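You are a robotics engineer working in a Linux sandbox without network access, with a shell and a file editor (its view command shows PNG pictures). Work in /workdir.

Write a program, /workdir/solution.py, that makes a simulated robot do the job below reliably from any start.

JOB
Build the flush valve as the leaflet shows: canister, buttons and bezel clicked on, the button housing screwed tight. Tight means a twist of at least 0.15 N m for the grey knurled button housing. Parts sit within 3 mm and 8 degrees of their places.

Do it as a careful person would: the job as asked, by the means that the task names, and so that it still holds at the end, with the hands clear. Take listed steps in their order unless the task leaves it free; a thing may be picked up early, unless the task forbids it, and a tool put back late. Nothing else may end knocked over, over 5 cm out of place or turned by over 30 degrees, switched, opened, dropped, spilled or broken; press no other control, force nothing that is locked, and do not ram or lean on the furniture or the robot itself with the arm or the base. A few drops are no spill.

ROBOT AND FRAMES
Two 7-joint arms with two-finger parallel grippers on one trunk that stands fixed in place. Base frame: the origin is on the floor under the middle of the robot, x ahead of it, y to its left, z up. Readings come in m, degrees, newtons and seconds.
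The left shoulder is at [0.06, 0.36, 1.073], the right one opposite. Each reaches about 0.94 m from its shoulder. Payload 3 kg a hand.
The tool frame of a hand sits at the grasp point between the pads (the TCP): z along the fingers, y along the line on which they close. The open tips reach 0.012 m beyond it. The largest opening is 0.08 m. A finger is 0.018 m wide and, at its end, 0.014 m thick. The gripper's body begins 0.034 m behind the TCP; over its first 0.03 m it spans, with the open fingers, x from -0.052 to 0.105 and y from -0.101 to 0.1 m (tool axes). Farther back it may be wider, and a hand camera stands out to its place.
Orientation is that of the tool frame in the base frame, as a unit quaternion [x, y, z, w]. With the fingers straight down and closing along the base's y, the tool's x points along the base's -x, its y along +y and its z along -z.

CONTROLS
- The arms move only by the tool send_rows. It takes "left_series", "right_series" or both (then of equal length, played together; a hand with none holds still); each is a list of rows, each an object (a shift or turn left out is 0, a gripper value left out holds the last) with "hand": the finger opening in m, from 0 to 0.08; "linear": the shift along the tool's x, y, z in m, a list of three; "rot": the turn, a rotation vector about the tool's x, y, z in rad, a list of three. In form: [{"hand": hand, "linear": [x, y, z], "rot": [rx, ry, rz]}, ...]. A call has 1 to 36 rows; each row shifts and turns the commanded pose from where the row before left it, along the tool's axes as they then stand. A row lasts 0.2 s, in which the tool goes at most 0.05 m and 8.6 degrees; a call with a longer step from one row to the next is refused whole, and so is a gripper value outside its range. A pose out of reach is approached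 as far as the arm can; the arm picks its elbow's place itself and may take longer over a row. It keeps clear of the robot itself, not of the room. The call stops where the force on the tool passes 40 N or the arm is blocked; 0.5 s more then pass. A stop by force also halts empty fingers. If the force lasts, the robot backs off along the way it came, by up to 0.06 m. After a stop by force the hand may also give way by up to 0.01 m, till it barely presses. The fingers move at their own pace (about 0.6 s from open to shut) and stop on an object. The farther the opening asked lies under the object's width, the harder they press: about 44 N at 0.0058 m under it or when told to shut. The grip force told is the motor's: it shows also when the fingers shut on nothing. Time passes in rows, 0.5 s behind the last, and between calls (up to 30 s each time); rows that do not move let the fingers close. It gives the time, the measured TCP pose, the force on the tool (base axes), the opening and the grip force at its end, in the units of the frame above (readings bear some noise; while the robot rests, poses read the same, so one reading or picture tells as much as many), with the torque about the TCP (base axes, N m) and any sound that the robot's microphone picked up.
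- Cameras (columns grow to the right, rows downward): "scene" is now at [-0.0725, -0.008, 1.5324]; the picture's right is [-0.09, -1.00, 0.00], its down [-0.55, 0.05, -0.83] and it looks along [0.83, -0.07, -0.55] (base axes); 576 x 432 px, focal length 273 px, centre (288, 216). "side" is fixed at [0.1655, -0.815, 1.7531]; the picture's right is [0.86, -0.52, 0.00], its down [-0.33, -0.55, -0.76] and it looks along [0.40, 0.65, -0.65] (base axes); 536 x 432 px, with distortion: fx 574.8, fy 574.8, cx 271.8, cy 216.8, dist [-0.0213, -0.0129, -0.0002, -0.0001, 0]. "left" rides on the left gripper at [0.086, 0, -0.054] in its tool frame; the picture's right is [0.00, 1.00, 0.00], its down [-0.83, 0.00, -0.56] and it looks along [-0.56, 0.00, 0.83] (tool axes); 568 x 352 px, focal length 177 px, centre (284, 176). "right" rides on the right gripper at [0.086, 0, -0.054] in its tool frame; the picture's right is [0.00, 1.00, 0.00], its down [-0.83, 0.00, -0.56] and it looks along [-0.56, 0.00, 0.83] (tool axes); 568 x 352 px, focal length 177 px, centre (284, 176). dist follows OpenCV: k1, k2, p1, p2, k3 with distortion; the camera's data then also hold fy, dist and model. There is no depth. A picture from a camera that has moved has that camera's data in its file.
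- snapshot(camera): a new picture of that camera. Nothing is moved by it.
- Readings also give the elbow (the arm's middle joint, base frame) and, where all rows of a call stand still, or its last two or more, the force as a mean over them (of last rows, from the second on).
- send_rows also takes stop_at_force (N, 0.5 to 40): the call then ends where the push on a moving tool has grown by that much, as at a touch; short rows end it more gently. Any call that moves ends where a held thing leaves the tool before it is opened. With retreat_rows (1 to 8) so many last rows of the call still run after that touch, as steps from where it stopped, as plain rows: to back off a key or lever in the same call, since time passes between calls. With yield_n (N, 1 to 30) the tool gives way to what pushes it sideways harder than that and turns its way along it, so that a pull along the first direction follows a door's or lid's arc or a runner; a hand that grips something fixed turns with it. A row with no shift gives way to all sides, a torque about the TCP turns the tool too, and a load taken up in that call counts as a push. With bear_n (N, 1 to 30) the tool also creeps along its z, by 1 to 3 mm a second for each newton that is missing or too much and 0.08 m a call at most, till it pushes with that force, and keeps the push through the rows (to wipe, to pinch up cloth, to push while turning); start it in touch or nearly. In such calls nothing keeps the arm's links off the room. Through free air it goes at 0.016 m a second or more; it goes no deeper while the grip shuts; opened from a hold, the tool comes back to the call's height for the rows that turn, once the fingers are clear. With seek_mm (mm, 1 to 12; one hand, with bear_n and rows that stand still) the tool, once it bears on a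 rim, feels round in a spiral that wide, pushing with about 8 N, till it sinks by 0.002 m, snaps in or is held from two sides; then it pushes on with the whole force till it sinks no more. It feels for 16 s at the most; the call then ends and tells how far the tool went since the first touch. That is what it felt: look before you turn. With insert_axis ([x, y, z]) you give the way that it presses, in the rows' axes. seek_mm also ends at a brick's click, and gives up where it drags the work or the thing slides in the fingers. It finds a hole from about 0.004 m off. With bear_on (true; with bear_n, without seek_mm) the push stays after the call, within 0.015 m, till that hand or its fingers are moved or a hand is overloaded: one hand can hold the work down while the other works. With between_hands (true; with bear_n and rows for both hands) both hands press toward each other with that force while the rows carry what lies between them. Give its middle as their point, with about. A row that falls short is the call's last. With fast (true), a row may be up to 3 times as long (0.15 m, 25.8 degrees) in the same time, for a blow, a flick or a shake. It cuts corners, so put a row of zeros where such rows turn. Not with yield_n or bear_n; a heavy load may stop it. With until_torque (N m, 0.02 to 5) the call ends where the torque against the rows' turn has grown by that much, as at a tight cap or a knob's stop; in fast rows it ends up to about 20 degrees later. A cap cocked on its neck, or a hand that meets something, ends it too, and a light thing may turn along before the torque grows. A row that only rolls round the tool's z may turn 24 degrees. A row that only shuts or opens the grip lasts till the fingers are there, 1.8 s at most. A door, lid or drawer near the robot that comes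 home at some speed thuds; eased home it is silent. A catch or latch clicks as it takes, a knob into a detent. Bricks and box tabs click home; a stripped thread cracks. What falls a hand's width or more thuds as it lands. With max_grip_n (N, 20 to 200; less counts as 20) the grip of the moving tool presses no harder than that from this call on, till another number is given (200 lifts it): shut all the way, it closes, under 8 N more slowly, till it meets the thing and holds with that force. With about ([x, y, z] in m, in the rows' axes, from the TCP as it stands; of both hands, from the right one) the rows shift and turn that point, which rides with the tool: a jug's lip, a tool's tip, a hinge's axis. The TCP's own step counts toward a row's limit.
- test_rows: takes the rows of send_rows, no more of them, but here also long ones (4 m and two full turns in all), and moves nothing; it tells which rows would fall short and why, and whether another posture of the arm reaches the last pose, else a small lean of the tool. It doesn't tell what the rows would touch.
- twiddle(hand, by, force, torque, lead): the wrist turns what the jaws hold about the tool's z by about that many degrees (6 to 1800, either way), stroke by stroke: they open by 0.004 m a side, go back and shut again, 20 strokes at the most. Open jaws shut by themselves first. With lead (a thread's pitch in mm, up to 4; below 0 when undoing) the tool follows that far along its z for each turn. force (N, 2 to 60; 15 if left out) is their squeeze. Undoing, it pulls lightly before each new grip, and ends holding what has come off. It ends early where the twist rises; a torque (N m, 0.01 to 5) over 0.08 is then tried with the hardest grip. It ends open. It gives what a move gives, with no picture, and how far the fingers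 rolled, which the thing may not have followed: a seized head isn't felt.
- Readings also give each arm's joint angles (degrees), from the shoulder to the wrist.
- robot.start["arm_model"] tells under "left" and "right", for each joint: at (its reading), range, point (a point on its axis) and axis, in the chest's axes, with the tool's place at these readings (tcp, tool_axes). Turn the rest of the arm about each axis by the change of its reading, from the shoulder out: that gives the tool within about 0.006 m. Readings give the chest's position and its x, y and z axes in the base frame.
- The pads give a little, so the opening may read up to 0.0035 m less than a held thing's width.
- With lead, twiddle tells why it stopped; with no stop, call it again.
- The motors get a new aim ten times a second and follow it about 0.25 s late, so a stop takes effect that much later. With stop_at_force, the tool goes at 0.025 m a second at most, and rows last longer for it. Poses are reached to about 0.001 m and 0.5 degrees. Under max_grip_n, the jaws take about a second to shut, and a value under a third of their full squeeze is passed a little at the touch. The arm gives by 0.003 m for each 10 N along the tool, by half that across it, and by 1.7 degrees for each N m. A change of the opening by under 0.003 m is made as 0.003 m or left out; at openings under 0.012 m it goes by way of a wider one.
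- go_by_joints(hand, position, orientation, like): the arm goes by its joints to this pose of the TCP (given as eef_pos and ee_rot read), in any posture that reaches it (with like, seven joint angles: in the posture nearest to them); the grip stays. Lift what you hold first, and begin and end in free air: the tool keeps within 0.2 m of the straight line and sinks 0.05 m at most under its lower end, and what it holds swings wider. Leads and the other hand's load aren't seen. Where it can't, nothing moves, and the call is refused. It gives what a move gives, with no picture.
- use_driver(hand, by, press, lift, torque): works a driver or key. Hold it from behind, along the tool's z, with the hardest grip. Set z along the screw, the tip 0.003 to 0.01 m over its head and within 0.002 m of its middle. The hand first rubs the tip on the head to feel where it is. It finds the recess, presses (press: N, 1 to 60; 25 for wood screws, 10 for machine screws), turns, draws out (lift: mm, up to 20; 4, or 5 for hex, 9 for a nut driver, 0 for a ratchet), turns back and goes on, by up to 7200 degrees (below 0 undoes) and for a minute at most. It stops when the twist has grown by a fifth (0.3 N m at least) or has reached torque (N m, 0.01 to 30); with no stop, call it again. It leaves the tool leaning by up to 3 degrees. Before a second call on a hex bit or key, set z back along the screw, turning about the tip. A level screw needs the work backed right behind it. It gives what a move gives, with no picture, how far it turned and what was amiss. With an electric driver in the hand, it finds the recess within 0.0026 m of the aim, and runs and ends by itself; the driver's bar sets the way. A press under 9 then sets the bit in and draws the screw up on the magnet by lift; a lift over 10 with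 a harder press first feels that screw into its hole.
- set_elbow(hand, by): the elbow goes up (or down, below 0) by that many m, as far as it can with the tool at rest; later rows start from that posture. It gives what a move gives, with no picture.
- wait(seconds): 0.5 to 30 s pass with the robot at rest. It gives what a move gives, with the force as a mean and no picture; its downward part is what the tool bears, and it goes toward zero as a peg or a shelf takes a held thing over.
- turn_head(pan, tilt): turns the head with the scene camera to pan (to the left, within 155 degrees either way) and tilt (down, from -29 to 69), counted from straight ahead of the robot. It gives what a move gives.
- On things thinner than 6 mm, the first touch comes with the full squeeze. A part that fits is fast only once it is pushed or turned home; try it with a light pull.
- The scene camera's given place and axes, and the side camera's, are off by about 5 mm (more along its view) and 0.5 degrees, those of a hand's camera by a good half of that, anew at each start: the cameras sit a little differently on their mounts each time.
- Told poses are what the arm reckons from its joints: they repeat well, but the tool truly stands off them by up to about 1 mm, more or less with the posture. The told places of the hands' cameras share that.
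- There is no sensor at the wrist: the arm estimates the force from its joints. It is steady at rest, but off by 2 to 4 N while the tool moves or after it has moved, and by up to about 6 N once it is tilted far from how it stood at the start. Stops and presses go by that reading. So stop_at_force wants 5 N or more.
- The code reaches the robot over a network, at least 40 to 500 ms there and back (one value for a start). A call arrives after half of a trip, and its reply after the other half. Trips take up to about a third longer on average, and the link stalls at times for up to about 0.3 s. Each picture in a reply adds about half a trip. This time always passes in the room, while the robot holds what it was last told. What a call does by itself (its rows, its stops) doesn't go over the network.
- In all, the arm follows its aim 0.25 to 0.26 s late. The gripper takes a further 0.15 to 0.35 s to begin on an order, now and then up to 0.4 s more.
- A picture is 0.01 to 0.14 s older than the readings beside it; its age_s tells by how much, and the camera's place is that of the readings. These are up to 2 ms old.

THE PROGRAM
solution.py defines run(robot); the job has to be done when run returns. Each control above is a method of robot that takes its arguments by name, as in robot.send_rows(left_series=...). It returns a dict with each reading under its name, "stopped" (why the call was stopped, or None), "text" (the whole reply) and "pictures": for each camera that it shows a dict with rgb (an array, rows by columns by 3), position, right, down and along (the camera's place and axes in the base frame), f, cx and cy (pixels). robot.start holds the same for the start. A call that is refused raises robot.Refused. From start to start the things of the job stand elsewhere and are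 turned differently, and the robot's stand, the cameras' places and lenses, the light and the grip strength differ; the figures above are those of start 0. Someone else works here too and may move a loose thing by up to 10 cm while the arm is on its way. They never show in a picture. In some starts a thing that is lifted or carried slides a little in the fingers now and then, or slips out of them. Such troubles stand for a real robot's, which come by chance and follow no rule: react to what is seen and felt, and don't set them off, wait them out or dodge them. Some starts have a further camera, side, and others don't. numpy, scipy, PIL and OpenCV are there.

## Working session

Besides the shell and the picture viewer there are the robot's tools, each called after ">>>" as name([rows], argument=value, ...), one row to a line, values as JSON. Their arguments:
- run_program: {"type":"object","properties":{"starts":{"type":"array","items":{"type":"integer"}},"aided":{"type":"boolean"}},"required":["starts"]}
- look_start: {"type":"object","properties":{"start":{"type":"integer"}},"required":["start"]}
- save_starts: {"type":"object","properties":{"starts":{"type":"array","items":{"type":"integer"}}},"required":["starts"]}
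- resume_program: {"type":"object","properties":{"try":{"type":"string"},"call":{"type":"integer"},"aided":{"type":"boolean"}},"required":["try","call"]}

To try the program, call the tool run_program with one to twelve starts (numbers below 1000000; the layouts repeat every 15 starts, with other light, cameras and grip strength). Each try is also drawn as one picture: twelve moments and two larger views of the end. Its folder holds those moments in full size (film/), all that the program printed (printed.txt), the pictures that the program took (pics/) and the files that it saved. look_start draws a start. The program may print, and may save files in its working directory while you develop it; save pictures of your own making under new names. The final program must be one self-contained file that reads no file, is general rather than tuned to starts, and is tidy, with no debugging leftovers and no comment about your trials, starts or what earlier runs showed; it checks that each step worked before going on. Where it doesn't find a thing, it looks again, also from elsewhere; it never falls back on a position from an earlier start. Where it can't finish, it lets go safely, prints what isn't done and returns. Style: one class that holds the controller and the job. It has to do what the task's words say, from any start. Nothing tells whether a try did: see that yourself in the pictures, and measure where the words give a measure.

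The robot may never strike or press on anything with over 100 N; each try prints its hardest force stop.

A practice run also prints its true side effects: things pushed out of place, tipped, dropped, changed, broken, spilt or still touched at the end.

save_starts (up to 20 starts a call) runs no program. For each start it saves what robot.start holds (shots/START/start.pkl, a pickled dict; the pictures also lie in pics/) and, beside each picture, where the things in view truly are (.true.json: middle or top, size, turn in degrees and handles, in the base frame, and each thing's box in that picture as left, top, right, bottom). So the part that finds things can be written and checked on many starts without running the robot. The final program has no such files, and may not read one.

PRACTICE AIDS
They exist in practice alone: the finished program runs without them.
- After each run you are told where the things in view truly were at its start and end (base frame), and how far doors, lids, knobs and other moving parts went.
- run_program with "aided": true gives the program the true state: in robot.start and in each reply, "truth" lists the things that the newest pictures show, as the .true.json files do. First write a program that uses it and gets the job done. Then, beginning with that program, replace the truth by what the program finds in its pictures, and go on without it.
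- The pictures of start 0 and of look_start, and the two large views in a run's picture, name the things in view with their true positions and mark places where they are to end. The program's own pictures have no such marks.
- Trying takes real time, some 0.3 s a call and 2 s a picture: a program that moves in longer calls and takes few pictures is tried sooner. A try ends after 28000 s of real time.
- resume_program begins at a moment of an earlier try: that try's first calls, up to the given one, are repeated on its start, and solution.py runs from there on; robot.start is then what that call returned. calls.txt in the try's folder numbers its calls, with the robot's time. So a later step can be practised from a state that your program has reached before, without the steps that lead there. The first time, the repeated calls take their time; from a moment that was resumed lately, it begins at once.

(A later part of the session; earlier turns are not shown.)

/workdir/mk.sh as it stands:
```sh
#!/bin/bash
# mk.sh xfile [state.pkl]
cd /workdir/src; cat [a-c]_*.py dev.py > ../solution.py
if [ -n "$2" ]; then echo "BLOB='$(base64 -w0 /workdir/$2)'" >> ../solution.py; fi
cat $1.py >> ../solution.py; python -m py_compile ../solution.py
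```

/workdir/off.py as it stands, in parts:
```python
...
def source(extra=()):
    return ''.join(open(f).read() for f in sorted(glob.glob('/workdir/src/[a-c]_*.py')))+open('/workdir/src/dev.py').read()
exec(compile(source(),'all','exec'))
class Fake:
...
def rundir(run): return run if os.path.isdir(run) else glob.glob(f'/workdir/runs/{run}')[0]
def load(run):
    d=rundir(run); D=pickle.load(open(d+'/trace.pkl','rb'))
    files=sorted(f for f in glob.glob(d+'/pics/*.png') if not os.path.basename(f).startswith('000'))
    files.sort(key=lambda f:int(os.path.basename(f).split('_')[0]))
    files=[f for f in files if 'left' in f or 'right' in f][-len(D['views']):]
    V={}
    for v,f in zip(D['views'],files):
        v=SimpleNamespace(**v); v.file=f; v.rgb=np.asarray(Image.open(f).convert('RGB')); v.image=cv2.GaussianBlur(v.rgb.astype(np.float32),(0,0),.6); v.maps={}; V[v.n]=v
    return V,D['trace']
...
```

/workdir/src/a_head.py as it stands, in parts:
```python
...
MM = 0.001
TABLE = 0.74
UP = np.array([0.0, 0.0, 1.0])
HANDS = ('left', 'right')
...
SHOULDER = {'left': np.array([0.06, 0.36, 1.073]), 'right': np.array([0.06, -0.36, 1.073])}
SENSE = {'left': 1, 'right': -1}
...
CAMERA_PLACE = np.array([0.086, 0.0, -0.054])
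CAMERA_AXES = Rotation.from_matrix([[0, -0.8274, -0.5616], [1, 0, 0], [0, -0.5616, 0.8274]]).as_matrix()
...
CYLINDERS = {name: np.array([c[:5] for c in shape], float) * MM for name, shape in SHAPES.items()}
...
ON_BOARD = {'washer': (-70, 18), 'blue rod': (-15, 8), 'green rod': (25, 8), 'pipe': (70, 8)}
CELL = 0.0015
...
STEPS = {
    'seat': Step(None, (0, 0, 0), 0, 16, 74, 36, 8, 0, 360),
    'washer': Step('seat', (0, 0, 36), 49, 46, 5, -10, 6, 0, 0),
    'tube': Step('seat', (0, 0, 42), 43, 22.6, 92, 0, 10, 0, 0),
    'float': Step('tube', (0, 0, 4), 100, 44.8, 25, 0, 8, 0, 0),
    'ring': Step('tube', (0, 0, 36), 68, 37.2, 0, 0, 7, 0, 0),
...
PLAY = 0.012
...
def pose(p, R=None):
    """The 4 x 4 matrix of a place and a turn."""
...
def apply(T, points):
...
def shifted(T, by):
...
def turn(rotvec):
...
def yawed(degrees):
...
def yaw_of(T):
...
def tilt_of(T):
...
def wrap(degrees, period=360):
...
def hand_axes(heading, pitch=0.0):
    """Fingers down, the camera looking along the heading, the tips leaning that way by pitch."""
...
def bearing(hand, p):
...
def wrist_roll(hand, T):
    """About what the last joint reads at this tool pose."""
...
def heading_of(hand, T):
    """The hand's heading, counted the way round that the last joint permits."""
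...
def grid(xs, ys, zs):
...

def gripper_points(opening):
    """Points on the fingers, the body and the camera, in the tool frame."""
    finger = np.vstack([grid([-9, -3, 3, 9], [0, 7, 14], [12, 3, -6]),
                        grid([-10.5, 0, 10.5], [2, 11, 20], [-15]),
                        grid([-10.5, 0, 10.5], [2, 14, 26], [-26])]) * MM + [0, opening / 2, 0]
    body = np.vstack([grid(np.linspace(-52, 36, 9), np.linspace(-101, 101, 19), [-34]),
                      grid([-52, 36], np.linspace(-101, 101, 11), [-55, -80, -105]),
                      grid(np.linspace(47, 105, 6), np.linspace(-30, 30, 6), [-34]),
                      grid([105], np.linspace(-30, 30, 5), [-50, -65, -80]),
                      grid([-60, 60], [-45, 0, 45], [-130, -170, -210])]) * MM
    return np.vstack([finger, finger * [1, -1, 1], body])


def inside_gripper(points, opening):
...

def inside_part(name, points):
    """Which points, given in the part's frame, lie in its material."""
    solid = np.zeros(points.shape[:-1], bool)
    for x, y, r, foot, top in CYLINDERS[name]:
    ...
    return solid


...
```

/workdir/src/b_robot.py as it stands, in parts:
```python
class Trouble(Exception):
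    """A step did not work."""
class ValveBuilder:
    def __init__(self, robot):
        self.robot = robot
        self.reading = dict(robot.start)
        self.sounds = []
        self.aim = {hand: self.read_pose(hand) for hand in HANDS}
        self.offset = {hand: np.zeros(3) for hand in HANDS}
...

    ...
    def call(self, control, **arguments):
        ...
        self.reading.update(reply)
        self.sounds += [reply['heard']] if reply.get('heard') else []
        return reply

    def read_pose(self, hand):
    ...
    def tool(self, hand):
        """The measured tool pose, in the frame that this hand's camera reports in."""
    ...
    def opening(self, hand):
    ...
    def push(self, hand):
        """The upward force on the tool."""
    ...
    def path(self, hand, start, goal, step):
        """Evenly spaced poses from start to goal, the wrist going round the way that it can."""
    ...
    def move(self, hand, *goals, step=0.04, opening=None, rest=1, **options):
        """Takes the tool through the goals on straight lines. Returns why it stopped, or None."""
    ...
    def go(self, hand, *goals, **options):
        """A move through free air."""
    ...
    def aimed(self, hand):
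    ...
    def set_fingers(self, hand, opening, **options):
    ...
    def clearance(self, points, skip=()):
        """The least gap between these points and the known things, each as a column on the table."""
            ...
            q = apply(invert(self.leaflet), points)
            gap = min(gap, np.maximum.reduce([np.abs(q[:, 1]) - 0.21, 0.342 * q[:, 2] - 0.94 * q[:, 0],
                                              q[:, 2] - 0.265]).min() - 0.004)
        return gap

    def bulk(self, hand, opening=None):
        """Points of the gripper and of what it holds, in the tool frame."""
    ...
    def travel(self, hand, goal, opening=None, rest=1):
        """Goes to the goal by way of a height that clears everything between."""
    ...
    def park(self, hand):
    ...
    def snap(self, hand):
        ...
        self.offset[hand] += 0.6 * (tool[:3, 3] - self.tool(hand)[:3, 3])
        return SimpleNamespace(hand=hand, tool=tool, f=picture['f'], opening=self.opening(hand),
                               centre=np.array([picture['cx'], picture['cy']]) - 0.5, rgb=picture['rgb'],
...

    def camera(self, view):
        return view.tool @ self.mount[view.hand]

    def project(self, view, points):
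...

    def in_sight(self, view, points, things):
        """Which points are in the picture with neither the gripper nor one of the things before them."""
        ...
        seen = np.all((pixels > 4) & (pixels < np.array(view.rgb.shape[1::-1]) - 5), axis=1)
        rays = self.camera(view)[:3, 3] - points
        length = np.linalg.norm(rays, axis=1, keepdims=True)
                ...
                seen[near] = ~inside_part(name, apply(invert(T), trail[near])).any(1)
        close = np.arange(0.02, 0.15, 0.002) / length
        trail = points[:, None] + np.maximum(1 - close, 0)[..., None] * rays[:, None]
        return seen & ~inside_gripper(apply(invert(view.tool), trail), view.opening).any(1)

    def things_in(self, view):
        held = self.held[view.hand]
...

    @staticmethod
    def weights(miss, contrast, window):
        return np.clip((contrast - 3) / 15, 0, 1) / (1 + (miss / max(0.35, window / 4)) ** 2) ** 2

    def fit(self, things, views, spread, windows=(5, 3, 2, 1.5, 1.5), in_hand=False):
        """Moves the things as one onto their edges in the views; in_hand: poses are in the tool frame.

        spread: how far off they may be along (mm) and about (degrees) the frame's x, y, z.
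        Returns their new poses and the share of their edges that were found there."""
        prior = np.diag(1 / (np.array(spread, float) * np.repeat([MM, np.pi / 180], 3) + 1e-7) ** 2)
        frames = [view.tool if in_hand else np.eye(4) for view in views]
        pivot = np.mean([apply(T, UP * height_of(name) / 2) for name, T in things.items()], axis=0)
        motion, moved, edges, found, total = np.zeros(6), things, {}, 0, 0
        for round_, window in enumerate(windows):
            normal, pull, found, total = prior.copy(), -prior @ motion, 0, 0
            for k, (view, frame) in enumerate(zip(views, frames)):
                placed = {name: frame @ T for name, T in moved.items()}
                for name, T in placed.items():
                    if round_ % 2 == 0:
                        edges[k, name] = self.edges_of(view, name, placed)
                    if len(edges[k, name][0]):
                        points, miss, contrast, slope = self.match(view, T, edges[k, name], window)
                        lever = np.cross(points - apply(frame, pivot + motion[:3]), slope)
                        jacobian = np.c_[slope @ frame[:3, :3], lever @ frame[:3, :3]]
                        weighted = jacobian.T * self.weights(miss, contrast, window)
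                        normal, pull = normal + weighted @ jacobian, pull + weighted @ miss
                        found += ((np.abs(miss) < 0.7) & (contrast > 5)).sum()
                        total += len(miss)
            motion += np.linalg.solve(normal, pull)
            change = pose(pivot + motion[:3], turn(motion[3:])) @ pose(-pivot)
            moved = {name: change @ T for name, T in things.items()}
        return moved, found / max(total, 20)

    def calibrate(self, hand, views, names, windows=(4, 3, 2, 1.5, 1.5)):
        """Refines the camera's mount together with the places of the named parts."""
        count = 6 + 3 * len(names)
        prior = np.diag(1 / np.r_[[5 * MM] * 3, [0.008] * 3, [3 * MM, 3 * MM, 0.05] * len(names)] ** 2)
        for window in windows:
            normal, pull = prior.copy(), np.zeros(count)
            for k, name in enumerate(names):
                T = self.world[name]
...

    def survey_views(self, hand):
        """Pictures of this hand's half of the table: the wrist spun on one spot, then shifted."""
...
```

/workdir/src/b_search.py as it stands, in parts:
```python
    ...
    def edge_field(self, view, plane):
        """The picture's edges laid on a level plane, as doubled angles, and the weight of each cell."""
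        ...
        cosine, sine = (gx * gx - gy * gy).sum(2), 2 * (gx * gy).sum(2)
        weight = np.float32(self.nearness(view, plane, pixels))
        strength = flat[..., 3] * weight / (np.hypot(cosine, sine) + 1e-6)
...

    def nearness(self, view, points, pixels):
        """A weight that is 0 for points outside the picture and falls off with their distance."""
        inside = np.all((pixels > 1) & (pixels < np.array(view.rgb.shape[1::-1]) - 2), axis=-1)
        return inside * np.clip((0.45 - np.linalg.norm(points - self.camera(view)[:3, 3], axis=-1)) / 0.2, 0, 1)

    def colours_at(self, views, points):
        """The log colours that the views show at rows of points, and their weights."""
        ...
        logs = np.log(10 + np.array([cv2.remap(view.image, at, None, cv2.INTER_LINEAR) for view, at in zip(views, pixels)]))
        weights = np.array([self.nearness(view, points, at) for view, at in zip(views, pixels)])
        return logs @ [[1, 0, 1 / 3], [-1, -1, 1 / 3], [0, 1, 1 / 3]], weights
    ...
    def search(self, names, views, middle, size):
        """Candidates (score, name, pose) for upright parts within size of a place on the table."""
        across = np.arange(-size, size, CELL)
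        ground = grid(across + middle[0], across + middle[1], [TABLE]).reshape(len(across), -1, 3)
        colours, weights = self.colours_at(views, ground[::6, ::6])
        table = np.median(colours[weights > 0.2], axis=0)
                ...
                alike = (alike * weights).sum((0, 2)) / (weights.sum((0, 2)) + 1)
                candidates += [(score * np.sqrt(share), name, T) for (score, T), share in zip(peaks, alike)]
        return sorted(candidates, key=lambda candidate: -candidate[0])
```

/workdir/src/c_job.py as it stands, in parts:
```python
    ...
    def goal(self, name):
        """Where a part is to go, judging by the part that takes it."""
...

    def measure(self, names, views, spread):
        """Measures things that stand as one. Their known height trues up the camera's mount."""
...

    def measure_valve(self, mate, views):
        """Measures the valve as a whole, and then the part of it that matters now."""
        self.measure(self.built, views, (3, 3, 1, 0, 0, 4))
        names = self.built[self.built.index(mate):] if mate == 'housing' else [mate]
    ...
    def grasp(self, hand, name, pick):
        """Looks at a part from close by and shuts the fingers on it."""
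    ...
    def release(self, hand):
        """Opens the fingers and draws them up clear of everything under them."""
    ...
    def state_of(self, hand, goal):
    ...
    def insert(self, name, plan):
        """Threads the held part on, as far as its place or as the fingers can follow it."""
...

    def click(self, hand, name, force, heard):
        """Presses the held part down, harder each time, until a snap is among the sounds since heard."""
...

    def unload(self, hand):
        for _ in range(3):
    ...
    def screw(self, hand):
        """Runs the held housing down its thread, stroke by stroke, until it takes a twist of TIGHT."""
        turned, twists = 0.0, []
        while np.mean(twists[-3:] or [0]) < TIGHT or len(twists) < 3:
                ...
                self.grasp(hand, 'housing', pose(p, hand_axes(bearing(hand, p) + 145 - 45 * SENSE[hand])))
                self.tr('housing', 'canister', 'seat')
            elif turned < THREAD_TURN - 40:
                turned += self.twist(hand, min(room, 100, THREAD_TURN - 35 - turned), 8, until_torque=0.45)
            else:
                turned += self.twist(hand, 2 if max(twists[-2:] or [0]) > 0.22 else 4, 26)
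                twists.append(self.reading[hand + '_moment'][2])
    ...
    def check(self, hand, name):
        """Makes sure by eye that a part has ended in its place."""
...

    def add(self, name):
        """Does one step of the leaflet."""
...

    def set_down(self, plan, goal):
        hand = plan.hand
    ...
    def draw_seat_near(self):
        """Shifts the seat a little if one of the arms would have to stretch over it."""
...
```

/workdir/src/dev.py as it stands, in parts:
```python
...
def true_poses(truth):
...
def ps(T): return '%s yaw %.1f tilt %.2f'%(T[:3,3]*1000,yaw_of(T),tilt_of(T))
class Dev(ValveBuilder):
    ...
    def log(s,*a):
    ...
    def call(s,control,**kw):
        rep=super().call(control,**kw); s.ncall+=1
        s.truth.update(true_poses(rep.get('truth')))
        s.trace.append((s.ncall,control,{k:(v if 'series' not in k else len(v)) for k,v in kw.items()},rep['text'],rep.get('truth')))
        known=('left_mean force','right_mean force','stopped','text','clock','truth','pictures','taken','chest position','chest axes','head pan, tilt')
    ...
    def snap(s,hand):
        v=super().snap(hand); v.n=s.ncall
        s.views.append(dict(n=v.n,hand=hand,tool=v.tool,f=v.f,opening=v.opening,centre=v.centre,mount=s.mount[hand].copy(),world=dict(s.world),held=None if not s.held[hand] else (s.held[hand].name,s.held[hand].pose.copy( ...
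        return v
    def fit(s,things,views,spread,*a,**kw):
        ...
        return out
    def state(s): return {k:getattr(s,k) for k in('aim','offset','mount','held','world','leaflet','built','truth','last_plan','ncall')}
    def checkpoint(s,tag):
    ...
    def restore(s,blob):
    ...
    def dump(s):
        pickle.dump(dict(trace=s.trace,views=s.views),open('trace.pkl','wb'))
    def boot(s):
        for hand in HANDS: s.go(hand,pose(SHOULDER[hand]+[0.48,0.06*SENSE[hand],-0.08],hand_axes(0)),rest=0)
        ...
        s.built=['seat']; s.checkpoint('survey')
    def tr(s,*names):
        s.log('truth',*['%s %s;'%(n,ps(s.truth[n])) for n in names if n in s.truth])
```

View /tmp/a.png

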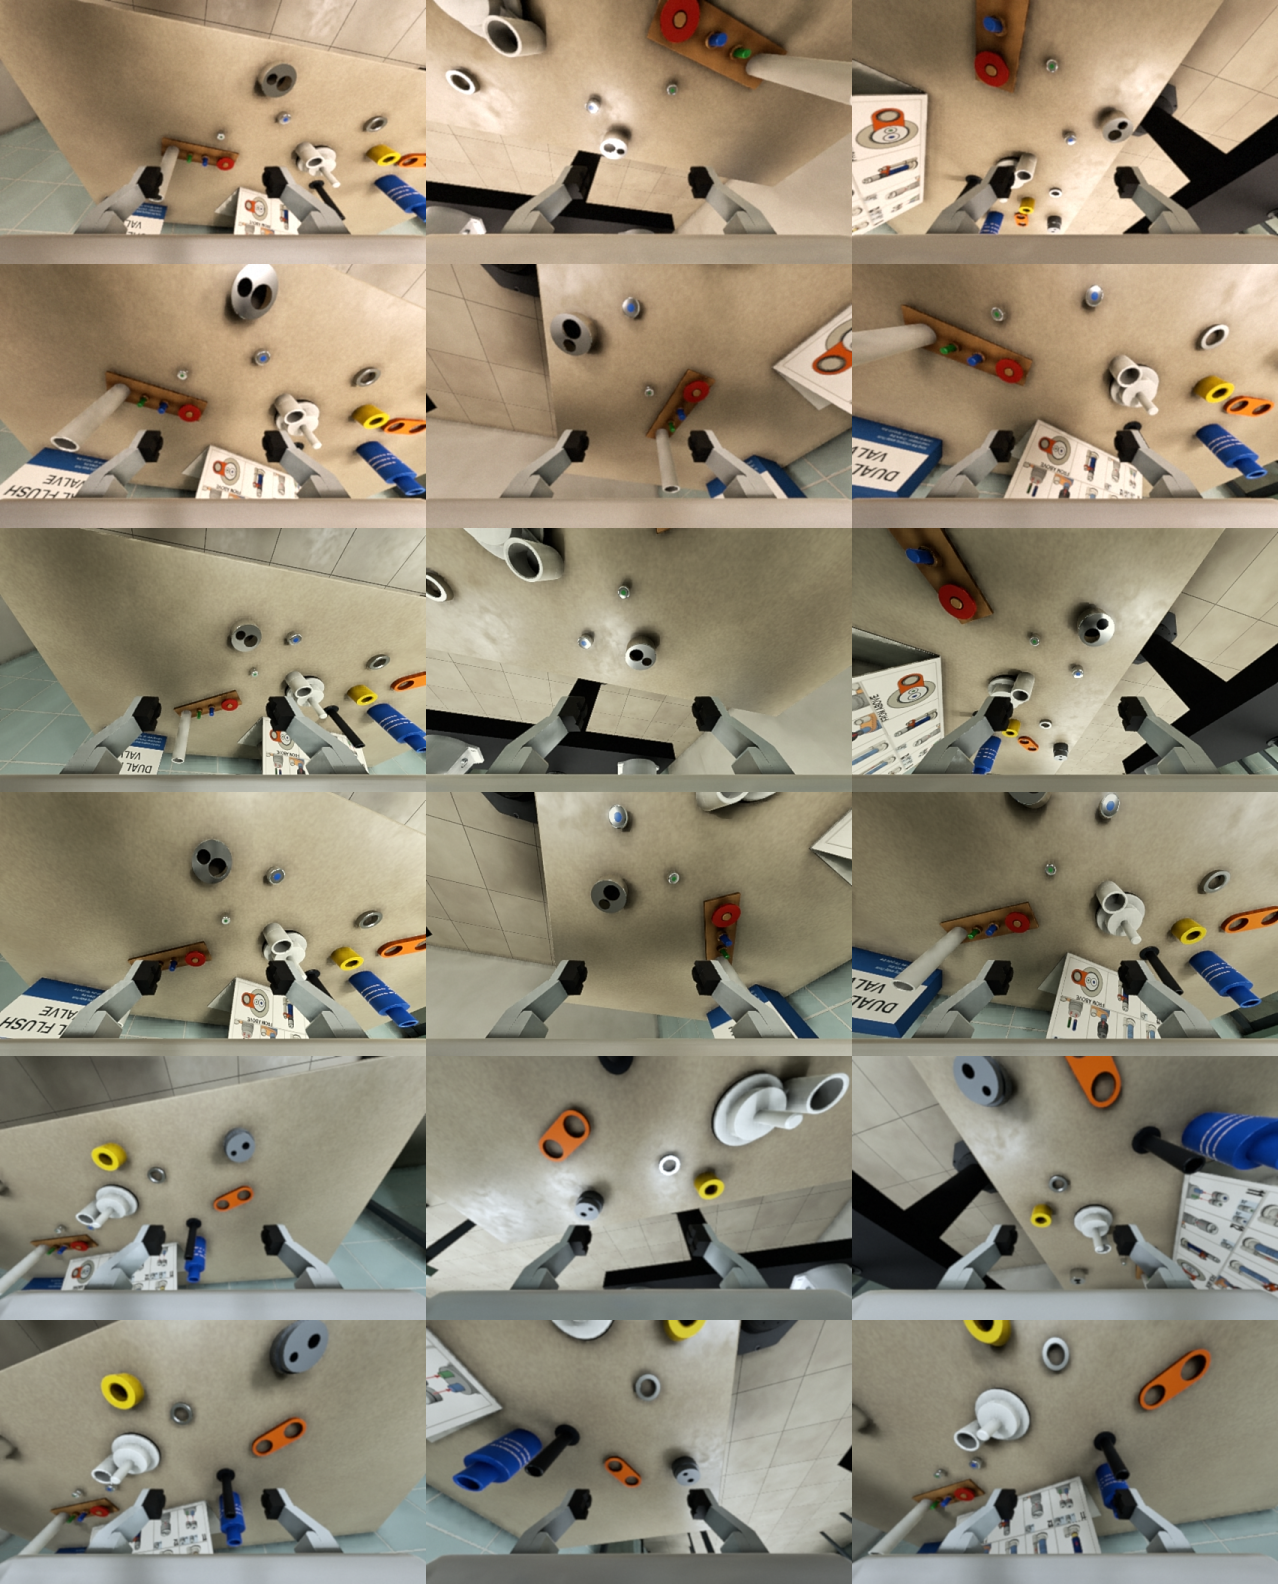

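```bash
cd /workdir && python - <<'E'
s=open('src/a_head.py').read()
s=s.replace('''def inside_part(name''','''def apart(name, T, things):
    """Whether a part could stand there without overlapping any of the things."""
    return all(np.linalg.norm((T - W)[:2, 3]) > 0.8 * (CYLINDERS[name][0, 2] + CYLINDERS[other][0, 2])
               and np.linalg.norm(apply(W, CYLINDERS[other][:, :3] * [1, 1, 0])[:, :2] - T[:2, 3], axis=1).min() > 0.015
               for other, W in things.items() if other not in (name, 'board'))


def inside_part(name''')
open('src/a_head.py','w').write(s)

s=open('src/b_robot.py').read()
s=s.replace("""        self.sounds += [reply['heard']] if reply.get('heard') else []
""","""        heard = reply.get('heard') or ''
        self.clicks += heard.count('snap') - heard.count('pop')
""").replace("        self.sounds = []\n","        self.clicks = 0\n")
i=s.index("        return SimpleNamespace(hand=hand, tool=tool"); j=s.index("    def camera(self")
s=s[:i]+'''        view = SimpleNamespace(hand=hand, tool=tool, f=picture['f'], centre=np.array([picture['cx'], picture['cy']]) - 0.5,
                               image=cv2.GaussianBlur(picture['rgb'].astype(np.float32), (0, 0), 0.6))
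        view.depth = self.gripper_depth(view, self.opening(hand))
        return view

    def gripper_depth(self, view, opening):
        """For each pixel, how far the camera can see before the gripper is in the way."""
        rows, columns = view.image.shape[:2]
        rays = grid(np.arange(2, columns, 4), np.arange(2, rows, 4), [view.f]) - [*view.centre, 0]
        depths = np.arange(0.02, 0.14, 0.002)
        hits = inside_gripper(apply(self.mount[view.hand], rays[:, None] * depths[:, None] / view.f), opening)
        depth = np.where(hits.any(1), depths[hits.argmax(1)], 9).reshape(len(range(2, rows, 4)), -1)
        return cv2.erode(cv2.resize(np.float32(depth), (columns, rows), interpolation=cv2.INTER_NEAREST), None)

'''+s[j:]
i=s.index("    def in_sight"); j=s.index("        rays = self.camera(view)[:3, 3] - points")
s=s[:i]+'''    def in_picture(self, view, points):
        """Which points are in the picture and not behind the gripper."""
        pixels = self.project(view, points)
        size = np.array(view.depth.shape[::-1])
        at = np.clip(pixels, 0, size - 1).round().astype(int)
        camera = self.camera(view)
        return (np.all((pixels > 4) & (pixels < size - 5), axis=-1)
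                & ((points - camera[:3, 3]) @ camera[:3, 2] < view.depth[at[..., 1], at[..., 0]]))

    def in_sight(self, view, points, things):
        """Which points are in the picture with none of the things before them."""
        seen = self.in_picture(view, points)
'''+s[j:]
i=s.index("        close = np.arange(0.02, 0.15"); j=s.index("    def things_in")
s=s[:i]+"        return seen\n\n"+s[j:]
s=s[:s.index("    def survey_views")].rstrip()+'\n'
open('src/b_robot.py','w').write(s)

s=open('src/b_search.py').read()
s=s.replace("self.nearness(view, plane, pixels)","self.nearness(view, plane)").replace("def nearness(self, view, points, pixels)","def nearness(self, view, points)")
s=s.replace("""        inside = np.all((pixels > 1) & (pixels < np.array(view.rgb.shape[1::-1]) - 2), axis=-1)
        return inside * np.clip((0.45 - np.linalg.norm(points - self.camera(view)[:3, 3], axis=-1)) / 0.2, 0, 1)
""","""        distance = np.linalg.norm(points - self.camera(view)[:3, 3], axis=-1)
        return self.in_picture(view, points) * np.clip((0.45 - distance) / 0.2, 0, 1)
""").replace("[self.nearness(view, points, at) for view, at in zip(views, pixels)]","[self.nearness(view, points) for view in views]")
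s=s.replace("""        across = np.arange(-size, size, CELL)
        ground = grid(across + middle[0], across + middle[1], [TABLE]).reshape(len(across), -1, 3)
""","""        ground = table_cells(middle, size, size)
""")
s+='''
    @staticmethod
    def assign(names, candidates, taken):
        """The best poses for the named parts at which none overlaps another or one of the things taken."""
        options = [(0.0, {})]
        for name in names:
            free = [(score, T) for score, part, T in candidates if part == name and score > 0.15 and apart(name, T, taken)]
            options += [(total + score, {**chosen, name: T}) for total, chosen in options for score, T in free[:8]
                        if apart(name, T, chosen)]
            options = sorted(options, key=lambda option: -option[0])[:60]
        return options[0][1]

    def find_leaflet(self, views):
        """The middle of the leaflet's lower front edge, with x pointing behind it."""
        ground = table_cells((0.98, 0), 0.2, 0.5)
        cosine, sine, weight = np.sum([self.edge_field(view, ground) for view in views], axis=0)
        x, y = np.meshgrid(np.arange(-80, 81) * CELL, np.arange(-145, 146) * CELL)
        options = []
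        for yaw in np.radians(np.arange(-30, 31, 1.5)):
            across, along = x * np.cos(yaw) + y * np.sin(yaw), y * np.cos(yaw) - x * np.sin(yaw)
            line = np.float32(np.exp(-(across / 0.004) ** 2) * (np.abs(along) < 0.21))
            field = (cosine * np.cos(2 * yaw) + sine * np.sin(2 * yaw)) / (weight + 0.3)
            support = cv2.filter2D(field, -1, line / line.sum(), borderType=cv2.BORDER_CONSTANT)
            options.append((support.max(), pose(ground.reshape(-1, 3)[support.argmax()], turn(UP * yaw))))
        self.log('leaflet', max(o[0] for o in options))
        return max(options, key=lambda option: option[0])[1]

    def find_board(self):
        """The board's pose, from the parts that stand on it."""
        names = [name for name in ON_BOARD if name in self.world and self.world[name][2, 3] > TABLE + 0.004]
        if len(names) > 1:
            along, middle = np.polyfit([ON_BOARD[name][0] * MM for name in names],
                                       [self.world[name][:2, 3] for name in names], 1)
            self.world['board'] = pose([*middle, TABLE], turn(UP * np.arctan2(along[1], along[0])))

    def survey_views(self, hand, rise):
        """Pictures of this hand's half of the table, the wrist going round on two spots."""
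        views = []
        for x, y, z, rolls in ((0.62, 0.28, 0.205, [0]), (0.67, 0.18, 0.18, [-180, -90, 0, 90]),
                               (0.76, 0.1, 0.19, [10]), (0.79, 0.27, 0.2, [90, 0, -90, -180])):
            p = np.array([x - rise, y * SENSE[hand], TABLE + z + rise])
            for roll in rolls:
                self.travel(hand, pose(p, hand_axes(bearing(hand, p) + SENSE[hand] * roll)), 0.08, rest=2)
                views.append(self.snap(hand))
        self.park(hand)
        return views

    def survey(self, names, rise=0.0):
        """Looks over the whole table for the named parts and trues up the cameras on them."""
        for hand in HANDS:
            self.park(hand)
        views = {hand: self.survey_views(hand, rise) for hand in HANDS}
        for windows in ((8, 6, 4, 3, 2), (4, 3, 2, 1.5, 1.5)):
            candidates = sum((self.search(names, views[hand], (0.75, 0.19 * SENSE[hand]), 0.29) for hand in HANDS), [])
            self.world = {name: T for name, T in self.world.items() if name not in names}
            found = self.assign(names, sorted(candidates, key=lambda candidate: -candidate[0]), self.world)
            self.world.update(found)
            self.report(candidates, found)
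            for hand in HANDS:
                self.calibrate(hand, views[hand], [name for name, T in found.items() if T[1, 3] * SENSE[hand] > -0.05], windows)
        if 'board' not in self.world:
            self.find_board()
        self.leaflet = self.find_leaflet(views['left'] + views['right'])
'''
open('src/b_search.py','w').write(s)
s=open('src/a_head.py').read()
s=s.replace('''def gripper_points(''','''def table_cells(middle, depth, width):
    """A map of points on the table, reaching that far from the middle along x and y."""
    xs, ys = middle[0] + np.arange(-depth, depth, CELL), middle[1] + np.arange(-width, width, CELL)
    return grid(xs, ys, [TABLE]).reshape(len(ys), len(xs), 3)


def gripper_points(''')
open('src/a_head.py','w').write(s)

d=open('src/dev.py').read()
d=d.replace("opening=v.opening,","opening=s.opening(hand),").replace("'built','truth','last_plan','ncall'","'built','truth','clicks','ncall'")
i=d.index("    def boot(s)"); j=d.index("    def tr(s")
d=d[:i]+'''    def report(s,C,found):
        out=[]
        for n in STEPS:
            c=sorted([(sc,T) for sc,m,T in C if m==n],key=lambda o:-o[0])
            if not c: continue
            if n not in found: out.append(n[:4]+' MISSING %.0f'%(100*c[0][0])); continue
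            sc=[x for x,T in c if T is found[n]][0]; riv=[x for x,T in c if np.linalg.norm((T-found[n])[:2,3])>.012 and apart(n,T,found)]
            err=np.linalg.norm((found[n]-s.truth[n])[:3,3])*1000 if n in s.truth else -1
            out.append('%s %.0f/%.0f'%(n[:4],100*sc,100*(riv or [0])[0])+(' ERR%.0f'%err if err>6 else ''))
        s.log('found',*out)
'''+d[j:]
d=d.replace("        s.truth.update(true_poses(rep.get('truth')))\n","""        new=true_poses(rep.get('truth')); busy=[h.name for h in s.held.values() if h]+s.built
        for n,T in new.items():
            if n in s.truth and n not in busy and np.linalg.norm((T-s.truth[n])[:3,3])>.004: s.log('note moved',n,(T-s.truth[n])[:3,3]*1000,'yaw %.0f'%wrap(yaw_of(T)-yaw_of(s.truth[n])))
        s.truth.update(new)
""")
open('src/dev.py','w').write(d)
o=open('off.py').read()
o=o.replace("v.maps={}; V[v.n]=v","v.depth=_B(v).gripper_depth(v,v.opening); V[v.n]=v").replace("def load(run):","def _B(v):\n    b=ValveBuilder(Fake()); b.mount[v.hand]=v.mount; return b\ndef load(run):")
open('off.py','w').write(o)
E
cat > src/x5.py <<'E'
def run(robot):
    b=Dev(robot)
    try:
        b.survey(list(STEPS))
        for h in HANDS: M=b.mount[h]; b.log('mount',h,(M[:3,3]-CAMERA_PLACE)*1000,np.degrees(Rotation.from_matrix(M[:3,:3]@CAMERA_AXES.T).as_rotvec()))
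        b.log('leaflet',ps(b.leaflet)); b.log('err',*['%s %.1f'%(n[:4],1000*np.linalg.norm((T-b.truth[n])[:3,3])) for n,T in b.world.items() if n in b.truth])
    except Exception:
        b.log(traceback.format_exc()); print(traceback.format_exc()[-300:])
    b.dump()
E
./mk.sh x5; cat > /tmp/t.py <<'E'
import sys; sys.path.insert(0,'/workdir')
from o4 import *
L=pickle.load(open('leaflets.pkl','rb'))
for run in ('017_start105','016_start107','017_start114'):
    views,truth=survey(run); b=Dev(Fake()); b.truth=truth; b.log=print; b.park=lambda h:None; b.survey_views=lambda h,r:[v for v in views if v.hand==h]
    t=time.time(); b.survey(list(STEPS)); tt=L[int(run.split('start')[1])%15]; R=yawed(tt['yaw']+90)
    print('%.0fs'%(time.time()-t),ps(b.leaflet),'true',ps(pose(np.array([*tt['centre'][:2],TABLE])-R@[0.0965,0,0],R)))
E
python /tmp/t.py
```

```text
found seat 58/44 wash 51/4 tube 42/8 floa 60/2 ring 54/20 cani 40/7 pipe 48/36 ERR10 brac 46/25 hous 44/21 gree 37/4 ERR8 blue 53/21 ERR8 smal 41/22 larg 34/32 beze 47/20
found seat 63/46 wash 58/3 tube 53/7 floa 71/2 ring 63/17 cani 48/8 pipe 44/32 ERR10 brac 52/29 hous 61/24 gree 36/5 ERR8 blue 54/15 ERR8 smal 48/22 larg 40/31 beze 56/20
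leaflet 0.3434911555208924
42s [969.  34. 740.] yaw -19.5 tilt 0.00 true [975.72  68.21 740.  ] yaw -17.0 tilt 0.00
found seat 45/32 wash 39/33 tube 46/8 ERR6 floa 62/5 ring 57/23 cani 33/5 ERR10 pipe 47/37 ERR7 brac 51/26 hous 58/26 gree 18/6 ERR8 blue 27/19 ERR9 smal 33/23 larg 36/21 beze 34/25
found seat 50/36 wash 51/31 tube 52/8 floa 64/6 ring 62/24 cani 33/5 pipe 46/33 brac 54/29 hous 61/27 gree 19/5 blue 34/17 ERR9 smal 50/27 larg 53/23 beze 51/26
leaflet 0.6420882623575178
44s [ 925.5 -105.5  740. ] yaw 6.0 tilt 0.00 true [ 920.03 -102.09  740.  ] yaw 6.0 tilt 0.00
found seat 52/39 wash 46/41 tube 47/8 floa 65/3 ring 60/18 cani 40/6 pipe 35/34 ERR24 brac 48/23 hous 59/24 gree 19/8 blue 35/18 ERR11 smal 32/30 larg 30/26 beze 40/21
found seat 58/46 wash 56/37 tube 54/8 floa 71/3 ring 67/21 cani 42/7 pipe 36/34 ERR27 brac 50/24 hous 64/24 gree 23/7 ERR11 blue 41/22 ERR11 smal 39/35 larg 38/26 beze 53/21
leaflet 0.4943632773353226
40s [948. 148. 740.] yaw -10.5 tilt 0.00 true [941.27 144.41 740.  ] yaw -11.0 tilt 0.00
```

```bash
cd /workdir && python - <<'E'
from off import *
for d in sorted(glob.glob('runs/01[67]*')):
    tr=pickle.load(open(d+'/trace.pkl','rb'))['trace']; prev={}
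    for n,c,kw,text,_ in tr:
        if c!='send_rows': continue
        h='left' if 'left_series' in kw else 'right'
        g=lambda k:np.array(eval(re.search(h+'_'+k+r': (\[.*?\])',text).group(1)))
        T=pose(g('eef_pos'),Rotation.from_quat(g('ee_rot')).as_matrix())
        if kw.get('stop_at_force',0)>=14 and h in prev:
            R=yawed(bearing(h,T[:3,3])); P=prev[h]
            print(d[9:],n,h,kw['stop_at_force'],'pitch %.0f'%(180-tilt_of(T)),'rad,tan,z',(T-P)[:3,3]@R*1000,'rot',np.degrees(Rotation.from_matrix(T[:3,:3]@P[:3,:3].T).as_rotvec())@R,'F',g('contact_force')@R, re.findall('heard: (.*)',text))
        prev[h]=T
print([t for n,c,kw,t,_ in tr if c=='send_rows' and kw.get('stop_at_force',0)>=28][0][:420])
E
```

```text
start107 158 left 28.0 pitch 46 rad,tan,z [ 0.47  1.04 -1.2 ] rot [-0.43 -0.63 -0.13] F [-0.29 -0.95  4.1 ] ['snap']
start105 173 left 28.0 pitch 1 rad,tan,z [ 1.38  0.17 -1.2 ] rot [-0.17 -0.75 -0.11] F [ 0.66 -1.24 -0.1 ] ['snap']
start105 438 left 18.0 pitch 0 rad,tan,z [1.38 0.17 0.3 ] rot [0. 0. 0.] F [-0.69  0.65  3.3 ] ['snap, pop']
start105 439 left 25.0 pitch 1 rad,tan,z [ 0.14 -0.27 -1.4 ] rot [ 0.04 -0.23  0.11] F [ 0.85 -0.11  1.  ] []
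start105 440 left 32.0 pitch 1 rad,tan,z [-0.02  0.67  0.8 ] rot [-0.14 -0.49  0.03] F [0.8  0.42 3.5 ] []
start111 168 left 28.0 pitch 21 rad,tan,z [ 1.16  0.12 -1.2 ] rot [ 0.02 -0.48 -0.14] F [-0.68 -0.44  2.7 ] ['snap']
start111 375 right 14.0 pitch 5 rad,tan,z [-0.09  0.05 -1.2 ] rot [ 0.11 -0.12  0.  ] F [1.75 0.06 0.1 ] ['snap']
start111 424 left 18.0 pitch 5 rad,tan,z [ 0.77  0.48 -0.9 ] rot [-0.24 -0.23  0.1 ] F [ 0.83  1.96 -0.3 ] ['snap']
start114 171 left 28.0 pitch 6 rad,tan,z [ 0.53  0.06 -3.2 ] rot [ 0.1  -0.92  0.34] F [-1.11  0.99  0.6 ] ['snap']
start118 150 left 28.0 pitch 1 rad,tan,z [ 0.45 -0.22 -1.4 ] rot [-0.2  -0.64  0.11] F [ 1.35 -0.43  1.9 ] ['snap']
start118 363 right 14.0 pitch 0 rad,tan,z [ 0.82  0.23 -0.4 ] rot [-0.07 -0.15  0.  ] F [-1.87 -0.68  0.7 ] ['snap']
start118 413 right 18.0 pitch 0 rad,tan,z [ 1.58  0.13 -0.6 ] rot [-0.03 -0.11 -0.  ] F [-1.16 -0.6   1.5 ] ['snap']
clock: 244.0
left_eef_pos: [0.715, 0.0208, 0.8782]
left_ee_rot: [0.236, 0.972, -0.001, 0.007]
left_contact_force: [1.0, -1.0, 1.9]
left_moment: [-0.25, -0.26, 0.05]
left_gripper_width: 0.032
left_grasp_force: 37.5
left_joint angles: [20.8, 46.2, 8.9, 78.7, -8.0, 54.9, 4.2]
left_elbow: [0.321, 0.247, 1.233]
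right_eef_pos: [0.5411, -0.4188, 0.9936]
right_ee_rot: [0.063, 0.998, -0.002, 0.0]
right_contact_force: [-2.7, -
```

```bash
cd /workdir && python - <<'E'
s=open('src/b_search.py').read()
s=s.replace("colours, weights = self.colours_at(views, ground[::6, ::6])","colours, weights = self.colours_at(views, table_cells(middle, 0.25, 0.25)[::6, ::6])")
s=s.replace("""                candidates += [(score * np.sqrt(share), name, T) for (score, T), share in zip(peaks, alike)]
""","""                unusual = [name in ON_BOARD and T[2, 3] < TABLE + 0.004 for _, T in peaks]
                candidates += [(score * np.sqrt(share) * (0.7 if odd else 1), name, T)
                               for (score, T), share, odd in zip(peaks, alike, unusual)]
""")
s+='''
    def find_again(self, hand, name, near):
        """Looks for a part round about where it was last, and then over the whole table."""
        self.world.pop(name, None)
        p, views = np.array([min(near[0] + 0.02, 0.8), near[1], TABLE + 0.19]), []
        p[:2] += (SHOULDER[hand] - p)[:2] * max(1 - 0.74 / np.linalg.norm((SHOULDER[hand] - p)[:2]), 0)
        for roll in (0, 90, -90, -180):
            T = pose(p, hand_axes(bearing(hand, p) + SENSE[hand] * roll))
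            while self.clearance(apply(T, self.bulk(hand, 0.08))) < 0.012 and T[2, 3] < TABLE + 0.24:
                T = shifted(T, UP * 0.01)
            self.travel(hand, T, 0.08, rest=2)
            views.append(self.snap(hand))
        candidates = self.search([name], views, near, 0.15)
        self.world.update(self.assign([name], candidates, self.world))
        self.report(candidates, self.world)
        if name not in self.world:
            self.survey([name], rise=0.04)
'''
open('src/b_search.py','w').write(s)
s=open('src/b_robot.py').read()
s=s.replace("np.abs(q[:, 1]) - 0.21,","np.abs(q[:, 1]) - 0.24,").replace("q[:, 2] - 0.265]).min() - 0.004)","q[:, 2] - 0.265]).min() - 0.008)")
open('src/b_robot.py','w').write(s)

s=open('src/c_job.py').read()
i=s.index("    def measure(self, names"); j=s.index("    def measure_valve")
s=s[:i]+'''    def measure(self, guesses, views, spread):
        """Measures things that stand as one, from the best guess. Their known height trues up the camera."""
        guess, (found, share) = max(((guess, self.fit(guess, views, spread)) for guess in guesses), key=lambda g: g[1][1])
        name = next(iter(found))
        if share < 0.28:
            raise Trouble(f'the {name} is not where it was')
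        sink = UP * (guess[name] - found[name])[2, 3]
        self.world.update({name: shifted(T, sink) for name, T in found.items()})
        self.mount[views[0].hand] = shifted(self.mount[views[0].hand], sink @ views[0].tool[:3, :3])

    def measure_loose(self, name, views):
        before = self.world[name]
        others = [T for score, _, T in self.search([name], views, before[:3, 3], 0.06)[:2]
                  if score > 0.2 and apart(name, T, self.world) and np.linalg.norm((T - before)[:3, 3]) > 0.002]
        lean = 1.5 if name in ('pipe', 'green rod', 'blue rod') else 0
        self.measure([{name: T} for T in [before] + others], views, (3, 3, 1, lean, lean, 10))
        if np.linalg.norm((self.world[name] - before)[:3, 3]) > 0.012:
            raise Trouble(f'the {name} has been moved')

'''+s[j:]
s=s.replace("self.measure(self.built, views,","self.measure([{name: self.world[name] for name in self.built}], views,")
i=s.index("    def click(self"); j=s.index("    def unload")
s=s[:i]+'''    def press(self, hand, force):
        """Presses down until that force; the way slants inward by as much as the arm bends outward."""
        inward = yawed(bearing(hand, self.aimed(hand)[:3, 3])) @ [-0.1, 0, -1]
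        self.move(hand, shifted(self.aimed(hand), inward * 0.025), step=0.002, stop_at_force=force)

    def click(self, hand, name, before):
        """Presses the held part down, harder each time, until it has snapped on."""
        first = STEPS[name].click
        for force in np.linspace(first, min(first + 14, 35), 3):
            if self.snaps == before:
                self.press(hand, force)
                self.log('click', force, *self.state_of(hand, self.goal(name)))
        if self.snaps == before:
            raise Trouble(f'the {name} did not click')

    def twist(self, hand, degrees, press, centre, **options):
        """Turns the held housing clockwise while pressing on it, keeping the tool over the centre."""
        T, count = self.tool(hand), int(np.ceil(degrees / 8))
        back = (centre - T[:3, 3] + np.array(self.reading[hand + '_contact_force']) * 0.0001) * [0.6, 0.6, 0]
        rows = [{'rot': [0, 0, float(np.radians(degrees / count))]} for _ in range(count)] + [{}] * 3
        rows[0]['linear'] = (back @ T[:3, :3]).tolist()
        self.call('send_rows', **{hand + '_series': rows}, bear_n=press, **options)
        self.aim[hand] = shifted(self.read_pose(hand), -UP * self.push(hand) * 0.00055)
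        self.log('twist %.0f' % degrees, (self.tool(hand)[:3, 3] - centre) * 1000, 'roll %.0f' % wrist_roll(hand, self.tool(hand)),
                 self.reading[hand + '_contact_force'], self.reading[hand + '_moment'])
        return heading_of(hand, T) - heading_of(hand, self.tool(hand))

'''+s[j:]
s=s.replace("turned, twists = 0.0, []","turned, twists, centre = 0.0, [], self.tool(hand)[:3, 3]")
s=s.replace("                self.tr('housing', 'canister', 'seat')\n","                self.tr('housing', 'canister', 'seat')\n                centre = self.tool(hand)[:3, 3]\n")
s=s.replace("turned), 8, until_torque","turned), 8, centre, until_torque").replace("else 4, 26)","else 4, 26, centre)")
i=s.index("    def add(self"); j=s.index("    def set_down")
s=s[:i]+'''    def put_on(self, name, plan):
        step, hand = STEPS[name], plan.hand
        self.log('=====', name, hand, 'pitch %.0f rolls %.0f %.0f drop %.0f' % (180 - tilt_of(plan.pick), wrist_roll(hand, plan.pick), wrist_roll(hand, plan.place), plan.drop * 1000))
        self.park(HANDS[hand == 'left'])
        self.grasp(hand, name, plan.pick)
        self.go(hand, shifted(self.aimed(hand), UP * 0.04), step=0.015)
        snaps = self.snaps
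        self.insert(name, plan)
        if step.click:
            self.click(hand, name, snaps)
        self.built.append(name)
        if name == 'housing':
            self.screw(hand)
        self.release(hand)
        if name != 'housing':
            self.world[name] = self.goal(name)
        self.check(hand, name)

    def add(self, name):
        """Does one step of the leaflet, and starts it anew where it goes wrong."""
        for _ in range(5):
            plan = self.plan(name, self.goal(name), STEPS[name].entry * MM)
            hand = plan.hand
            try:
                return self.put_on(name, plan)
            except Trouble as trouble:
                self.log('note', trouble)
                if name in self.built or (self.held[hand] and 'left the tool' not in str(trouble)):
                    raise
                near = self.tool(hand)[:3, 3]
                self.checkpoint('trouble')
                self.held[hand] = None
                self.set_fingers(hand, STEPS[name].width * MM + PLAY)
                self.snap(hand)
                self.tr(name)
                self.go(hand, shifted(self.aimed(hand), UP * 0.03))
                self.find_again(hand, name, near)
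                self.tr(name)
                if name not in self.world:
                    raise Trouble(f'the {name} is not to be found')
        raise Trouble(f'the {name} could not be put on')

'''+s[j:]
open('src/c_job.py','w').write(s)
s=open('src/b_robot.py').read()
s=s.replace("        self.clicks += heard.count('snap') - heard.count('pop')\n","        self.snaps, self.pops = self.snaps + heard.count('snap'), self.pops + heard.count('pop')\n").replace("        self.clicks = 0\n","        self.snaps = self.pops = 0\n")
open('src/b_robot.py','w').write(s)
d=open('src/dev.py').read().replace("'clicks'","'snaps','pops'"); open('src/dev.py','w').write(d)
E
cat > src/x4.py <<'E'
def run(robot):
    b=Dev(robot)
    try:
        if 'BLOB' in globals(): b.restore(BLOB)
        else:
            b.survey(list(STEPS)); b.built=['seat']
            for h in HANDS: M=b.mount[h]; b.log('mount',h,(M[:3,3]-CAMERA_PLACE)*1000,np.degrees(Rotation.from_matrix(M[:3,:3]@CAMERA_AXES.T).as_rotvec()))
            b.log('leaflet',ps(b.leaflet)); b.log('err',*['%s %.1f'%(n[:4],1000*np.linalg.norm((T-b.truth[n])[:3,3])) for n,T in b.world.items() if n in b.truth])
            b.checkpoint('survey'); b.draw_seat_near(); b.checkpoint('seat')
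        for name in list(STEPS)[len(b.built):]:
            b.add(name); b.checkpoint(name)
        for hand in HANDS: b.park(hand)
        print('done',b.reading['clock'],b.snaps,b.pops)
    except Exception:
        b.log(traceback.format_exc()); print(traceback.format_exc()[-100:])
    b.dump()
E
./mk.sh x4; cat > /tmp/t.py <<'E'
import sys; sys.path.insert(0,'/workdir')
from off import *
V,tr=load('017_start114')
for n,c,kw,_,_ in tr:
    if c=='fit' and len(kw['things'])==1 and kw['spread'][-1]==10:
        name=list(kw['things'])[0]; b=Dev(Fake()); b.log=lambda *a:print(*a); b.world=dict(kw['world']); b.mount=dict(kw['mount']); t=time.time()
        b.measure_loose(name,[V[k] for k in kw['views']]); print('%.1fs'%(time.time()-t))
E
python /tmp/t.py
```

```text
    fit ['washer']  3 d [-0.74  0.6  -0.36] r [ 0.  0. -0.] share 0.28
    fit ['washer']  3 d [ 0.38 -0.15  0.16] r [-0.  0. -0.] share 0.86
0.1s
    fit ['tube']  3 d [-0.28  0.32  0.1 ] r [ 0. -0.  0.] share 0.82
    fit ['tube']  3 d [ 0.95 -0.98  0.18] r [ 0. -0. -0.] share 0.81
0.1s
    fit ['float']  3 d [-0.48 -0.19 -0.38] r [-0. -0. -0.] share 0.75
0.1s
    fit ['ring']  3 d [-0.5   0.46  0.52] r [-0. -0. -0.] share 0.64
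0.1s
    fit ['canister']  3 d [-0.    0.47 -0.73] r [ 0.  0. -0.] share 0.83
    fit ['canister']  3 d [ 1.26 -0.78 -0.6 ] r [ 0. -0.  0.] share 0.82
0.1s
    fit ['pipe']  3 d [-1.2   2.97 -0.32] r [ 1.2   0.42 -0.02] share 0.52
    fit ['pipe']  3 d [ 2.21 -0.24 -0.75] r [-0.05 -0.12  0.  ] share 0.74
    fit ['pipe']  3 d [-0.16 -0.29  0.36] r [ 0.11 -0.11 -0.  ] share 0.36
0.2s
    fit ['brace']  3 d [-0.3  -0.04  0.34] r [-0.    0.   -0.06] share 0.96
0.1s
    fit ['housing']  3 d [-0.16 -0.51  0.44] r [0.   0.   1.35] share 0.89
0.1s
    fit ['green rod']  3 d [ 0.01  0.91 -0.24] r [ 0.1  -0.39  0.01] share 0.80
    fit ['green rod']  3 d [ 1.85 -0.34 -0.49] r [ 0.17 -0.5  -0.01] share 0.84
0.1s
    fit ['blue rod']  3 d [ 0.32  0.86 -0.73] r [ 0.34 -0.52 -0.01] share 0.85
0.1s
```

>>> run_program(starts=[120,121,122,123,124,125,126,127,128,129,130,131], aided=true)

```text
start 120: the simulator could not run this start; take another

start 121: the program did not end by itself; ended at 86 s after 44 calls; force stops 0; side effects: none; picture: runs/018_start121/film.png
truly, at the start (base frame, m): valve seat middle [0.749, -0.016, 0.782], turned -57.0 degrees; red seal washer middle [0.801, -0.245, 0.761], turned -94.0 degrees; black piston tube middle [0.932, 0.15, 0.792], turned -123.0 degrees; yellow float middle [0.712, 0.119, 0.756], turned -93.0 degrees; steel weight ring middle [0.624, 0.054, 0.745], turned -52.0 degrees; white overflow pipe middle [0.792, -0.385, 0.81], turned -94.0 degrees; orange pipe brace middle [0.724, 0.266, 0.745], turned -121.0 degrees; blue push rod middle [0.798, -0.3, 0.763], turned -94.0 degrees; green push rod middle [0.795, -0.34, 0.763], turned -94.0 degrees; blue valve canister middle [0.827, 0.283, 0.796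], turned -67.0 degrees; grey knurled button housing middle [0.581, 0.314, 0.76], turned -75.0 degrees; large flush button middle [0.834, -0.134, 0.749], turned -76.0 degrees; small flush button middle [0.673, -0.238, 0.749], turned -90.0 degrees; chrome button bezel middle [0.586, -0.119, 0.756], turned -84.0 degrees; valve parts board middle [0.797, -0.315, 0.755], turned -94.0 degrees; leaflet middle [0.987, -0.127, 0.873], turned -90.0 degrees
truly, at the end (base frame, m): valve seat middle [0.749, -0.016, 0.782], turned -57.0 degrees; red seal washer middle [0.801, -0.245, 0.761], turned -94.0 degrees; black piston tube middle [0.932, 0.15, 0.792], turned -123.0 degrees; yellow float middle [0.712, 0.119, 0.756], turned -93.0 degrees; steel weight ring middle [0.624, 0.054, 0.745], turned -52.0 degrees; white overflow pipe middle [0.792, -0.385, 0.81], turned -94.0 degrees; orange pipe brace middle [0.724, 0.266, 0.745], turned -121.0 degrees; blue push rod middle [0.798, -0.3, 0.763], turned -94.0 degrees; green push rod middle [0.795, -0.34, 0.763], turned -94.0 degrees; blue valve canister middle [0.827, 0.283, 0.796], turned -67.0 degrees; grey knurled button housing middle [0.581, 0.314, 0.76], turned -75.0 degrees; large flush button middle [0.834, -0.134, 0.749], turned -76.0 degrees; small flush button middle [0.673, -0.238, 0.749], turned -90.0 degrees; chrome button bezel middle [0.586, -0.119, 0.756], turned -84.0 degrees; valve parts board middle [0.797, -0.315, 0.755], turned -94.0 degrees

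start 122: the simulator could not run this start; take another

start 123: the simulator could not run this start; take another

start 124: the simulator could not run this start; take another

start 125: the simulator could not run this start; take another

start 126: the simulator could not run this start; take another

start 127: the simulator could not run this start; take another

start 128: the simulator could not run this start; take another

start 129: the simulator could not run this start; take another

start 130: the simulator could not run this start; take another

start 131: the simulator could not run this start; take another
```

```bash
cd /workdir; ls runs | grep 018; ls -la runs/018_start121 | head -20; cat runs/018_start121/printed.txt | tail -5; cat runs/018_start121/log.txt | tail; free -m; ps aux --sort=-rss | head -5 | cut -c1-150; dmesg 2>/dev/null | tail -5
```

```text
018_start120
018_start121
018_start122
018_start123
018_start124
018_start125
018_start126
018_start127
018_start128
018_start129
018_start130
018_start131
total 1544
drwxr-xr-x  4 agent agent    4096 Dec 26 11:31 .
drwxr-xr-x 39 agent agent    4096 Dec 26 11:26 ..
-rw-r--r--  1 agent agent     847 Jan  1  1970 calls.txt
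drwxr-xr-x  2 agent agent    4096 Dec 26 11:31 film
-rw-r--r--  1 agent agent 1497847 Jan  1  1970 film.png
drwxr-xr-x  2 agent agent    4096 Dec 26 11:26 pics
-rw-r--r--  1 agent agent       0 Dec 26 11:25 printed.txt
-rw-r--r--  1 agent agent   59707 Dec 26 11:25 solution.py
               total        used        free      shared  buff/cache   available
Mem:            3984         345        3700          13         125        3639
Swap:              0           0           0
USER       PID %CPU %MEM    VSZ   RSS TTY      STAT START   TIME COMMAND
root         1  0.3  0.3  68512 14448 ?        S<Ll 08:38   0:40 /process_api --firecracker-init --addr 0.0.0.0:2024 --max-ws-buffer-size 32768 --bloc
agent    10939  0.0  0.1   7112  4236 ?        R    11:37   0:00 ps aux --sort=-rss
agent    10941  0.0  0.0   7696  3352 ?        S    11:37   0:00 cut -c1-150cat: runs/018_start121/log.txt: No such file or directory
```

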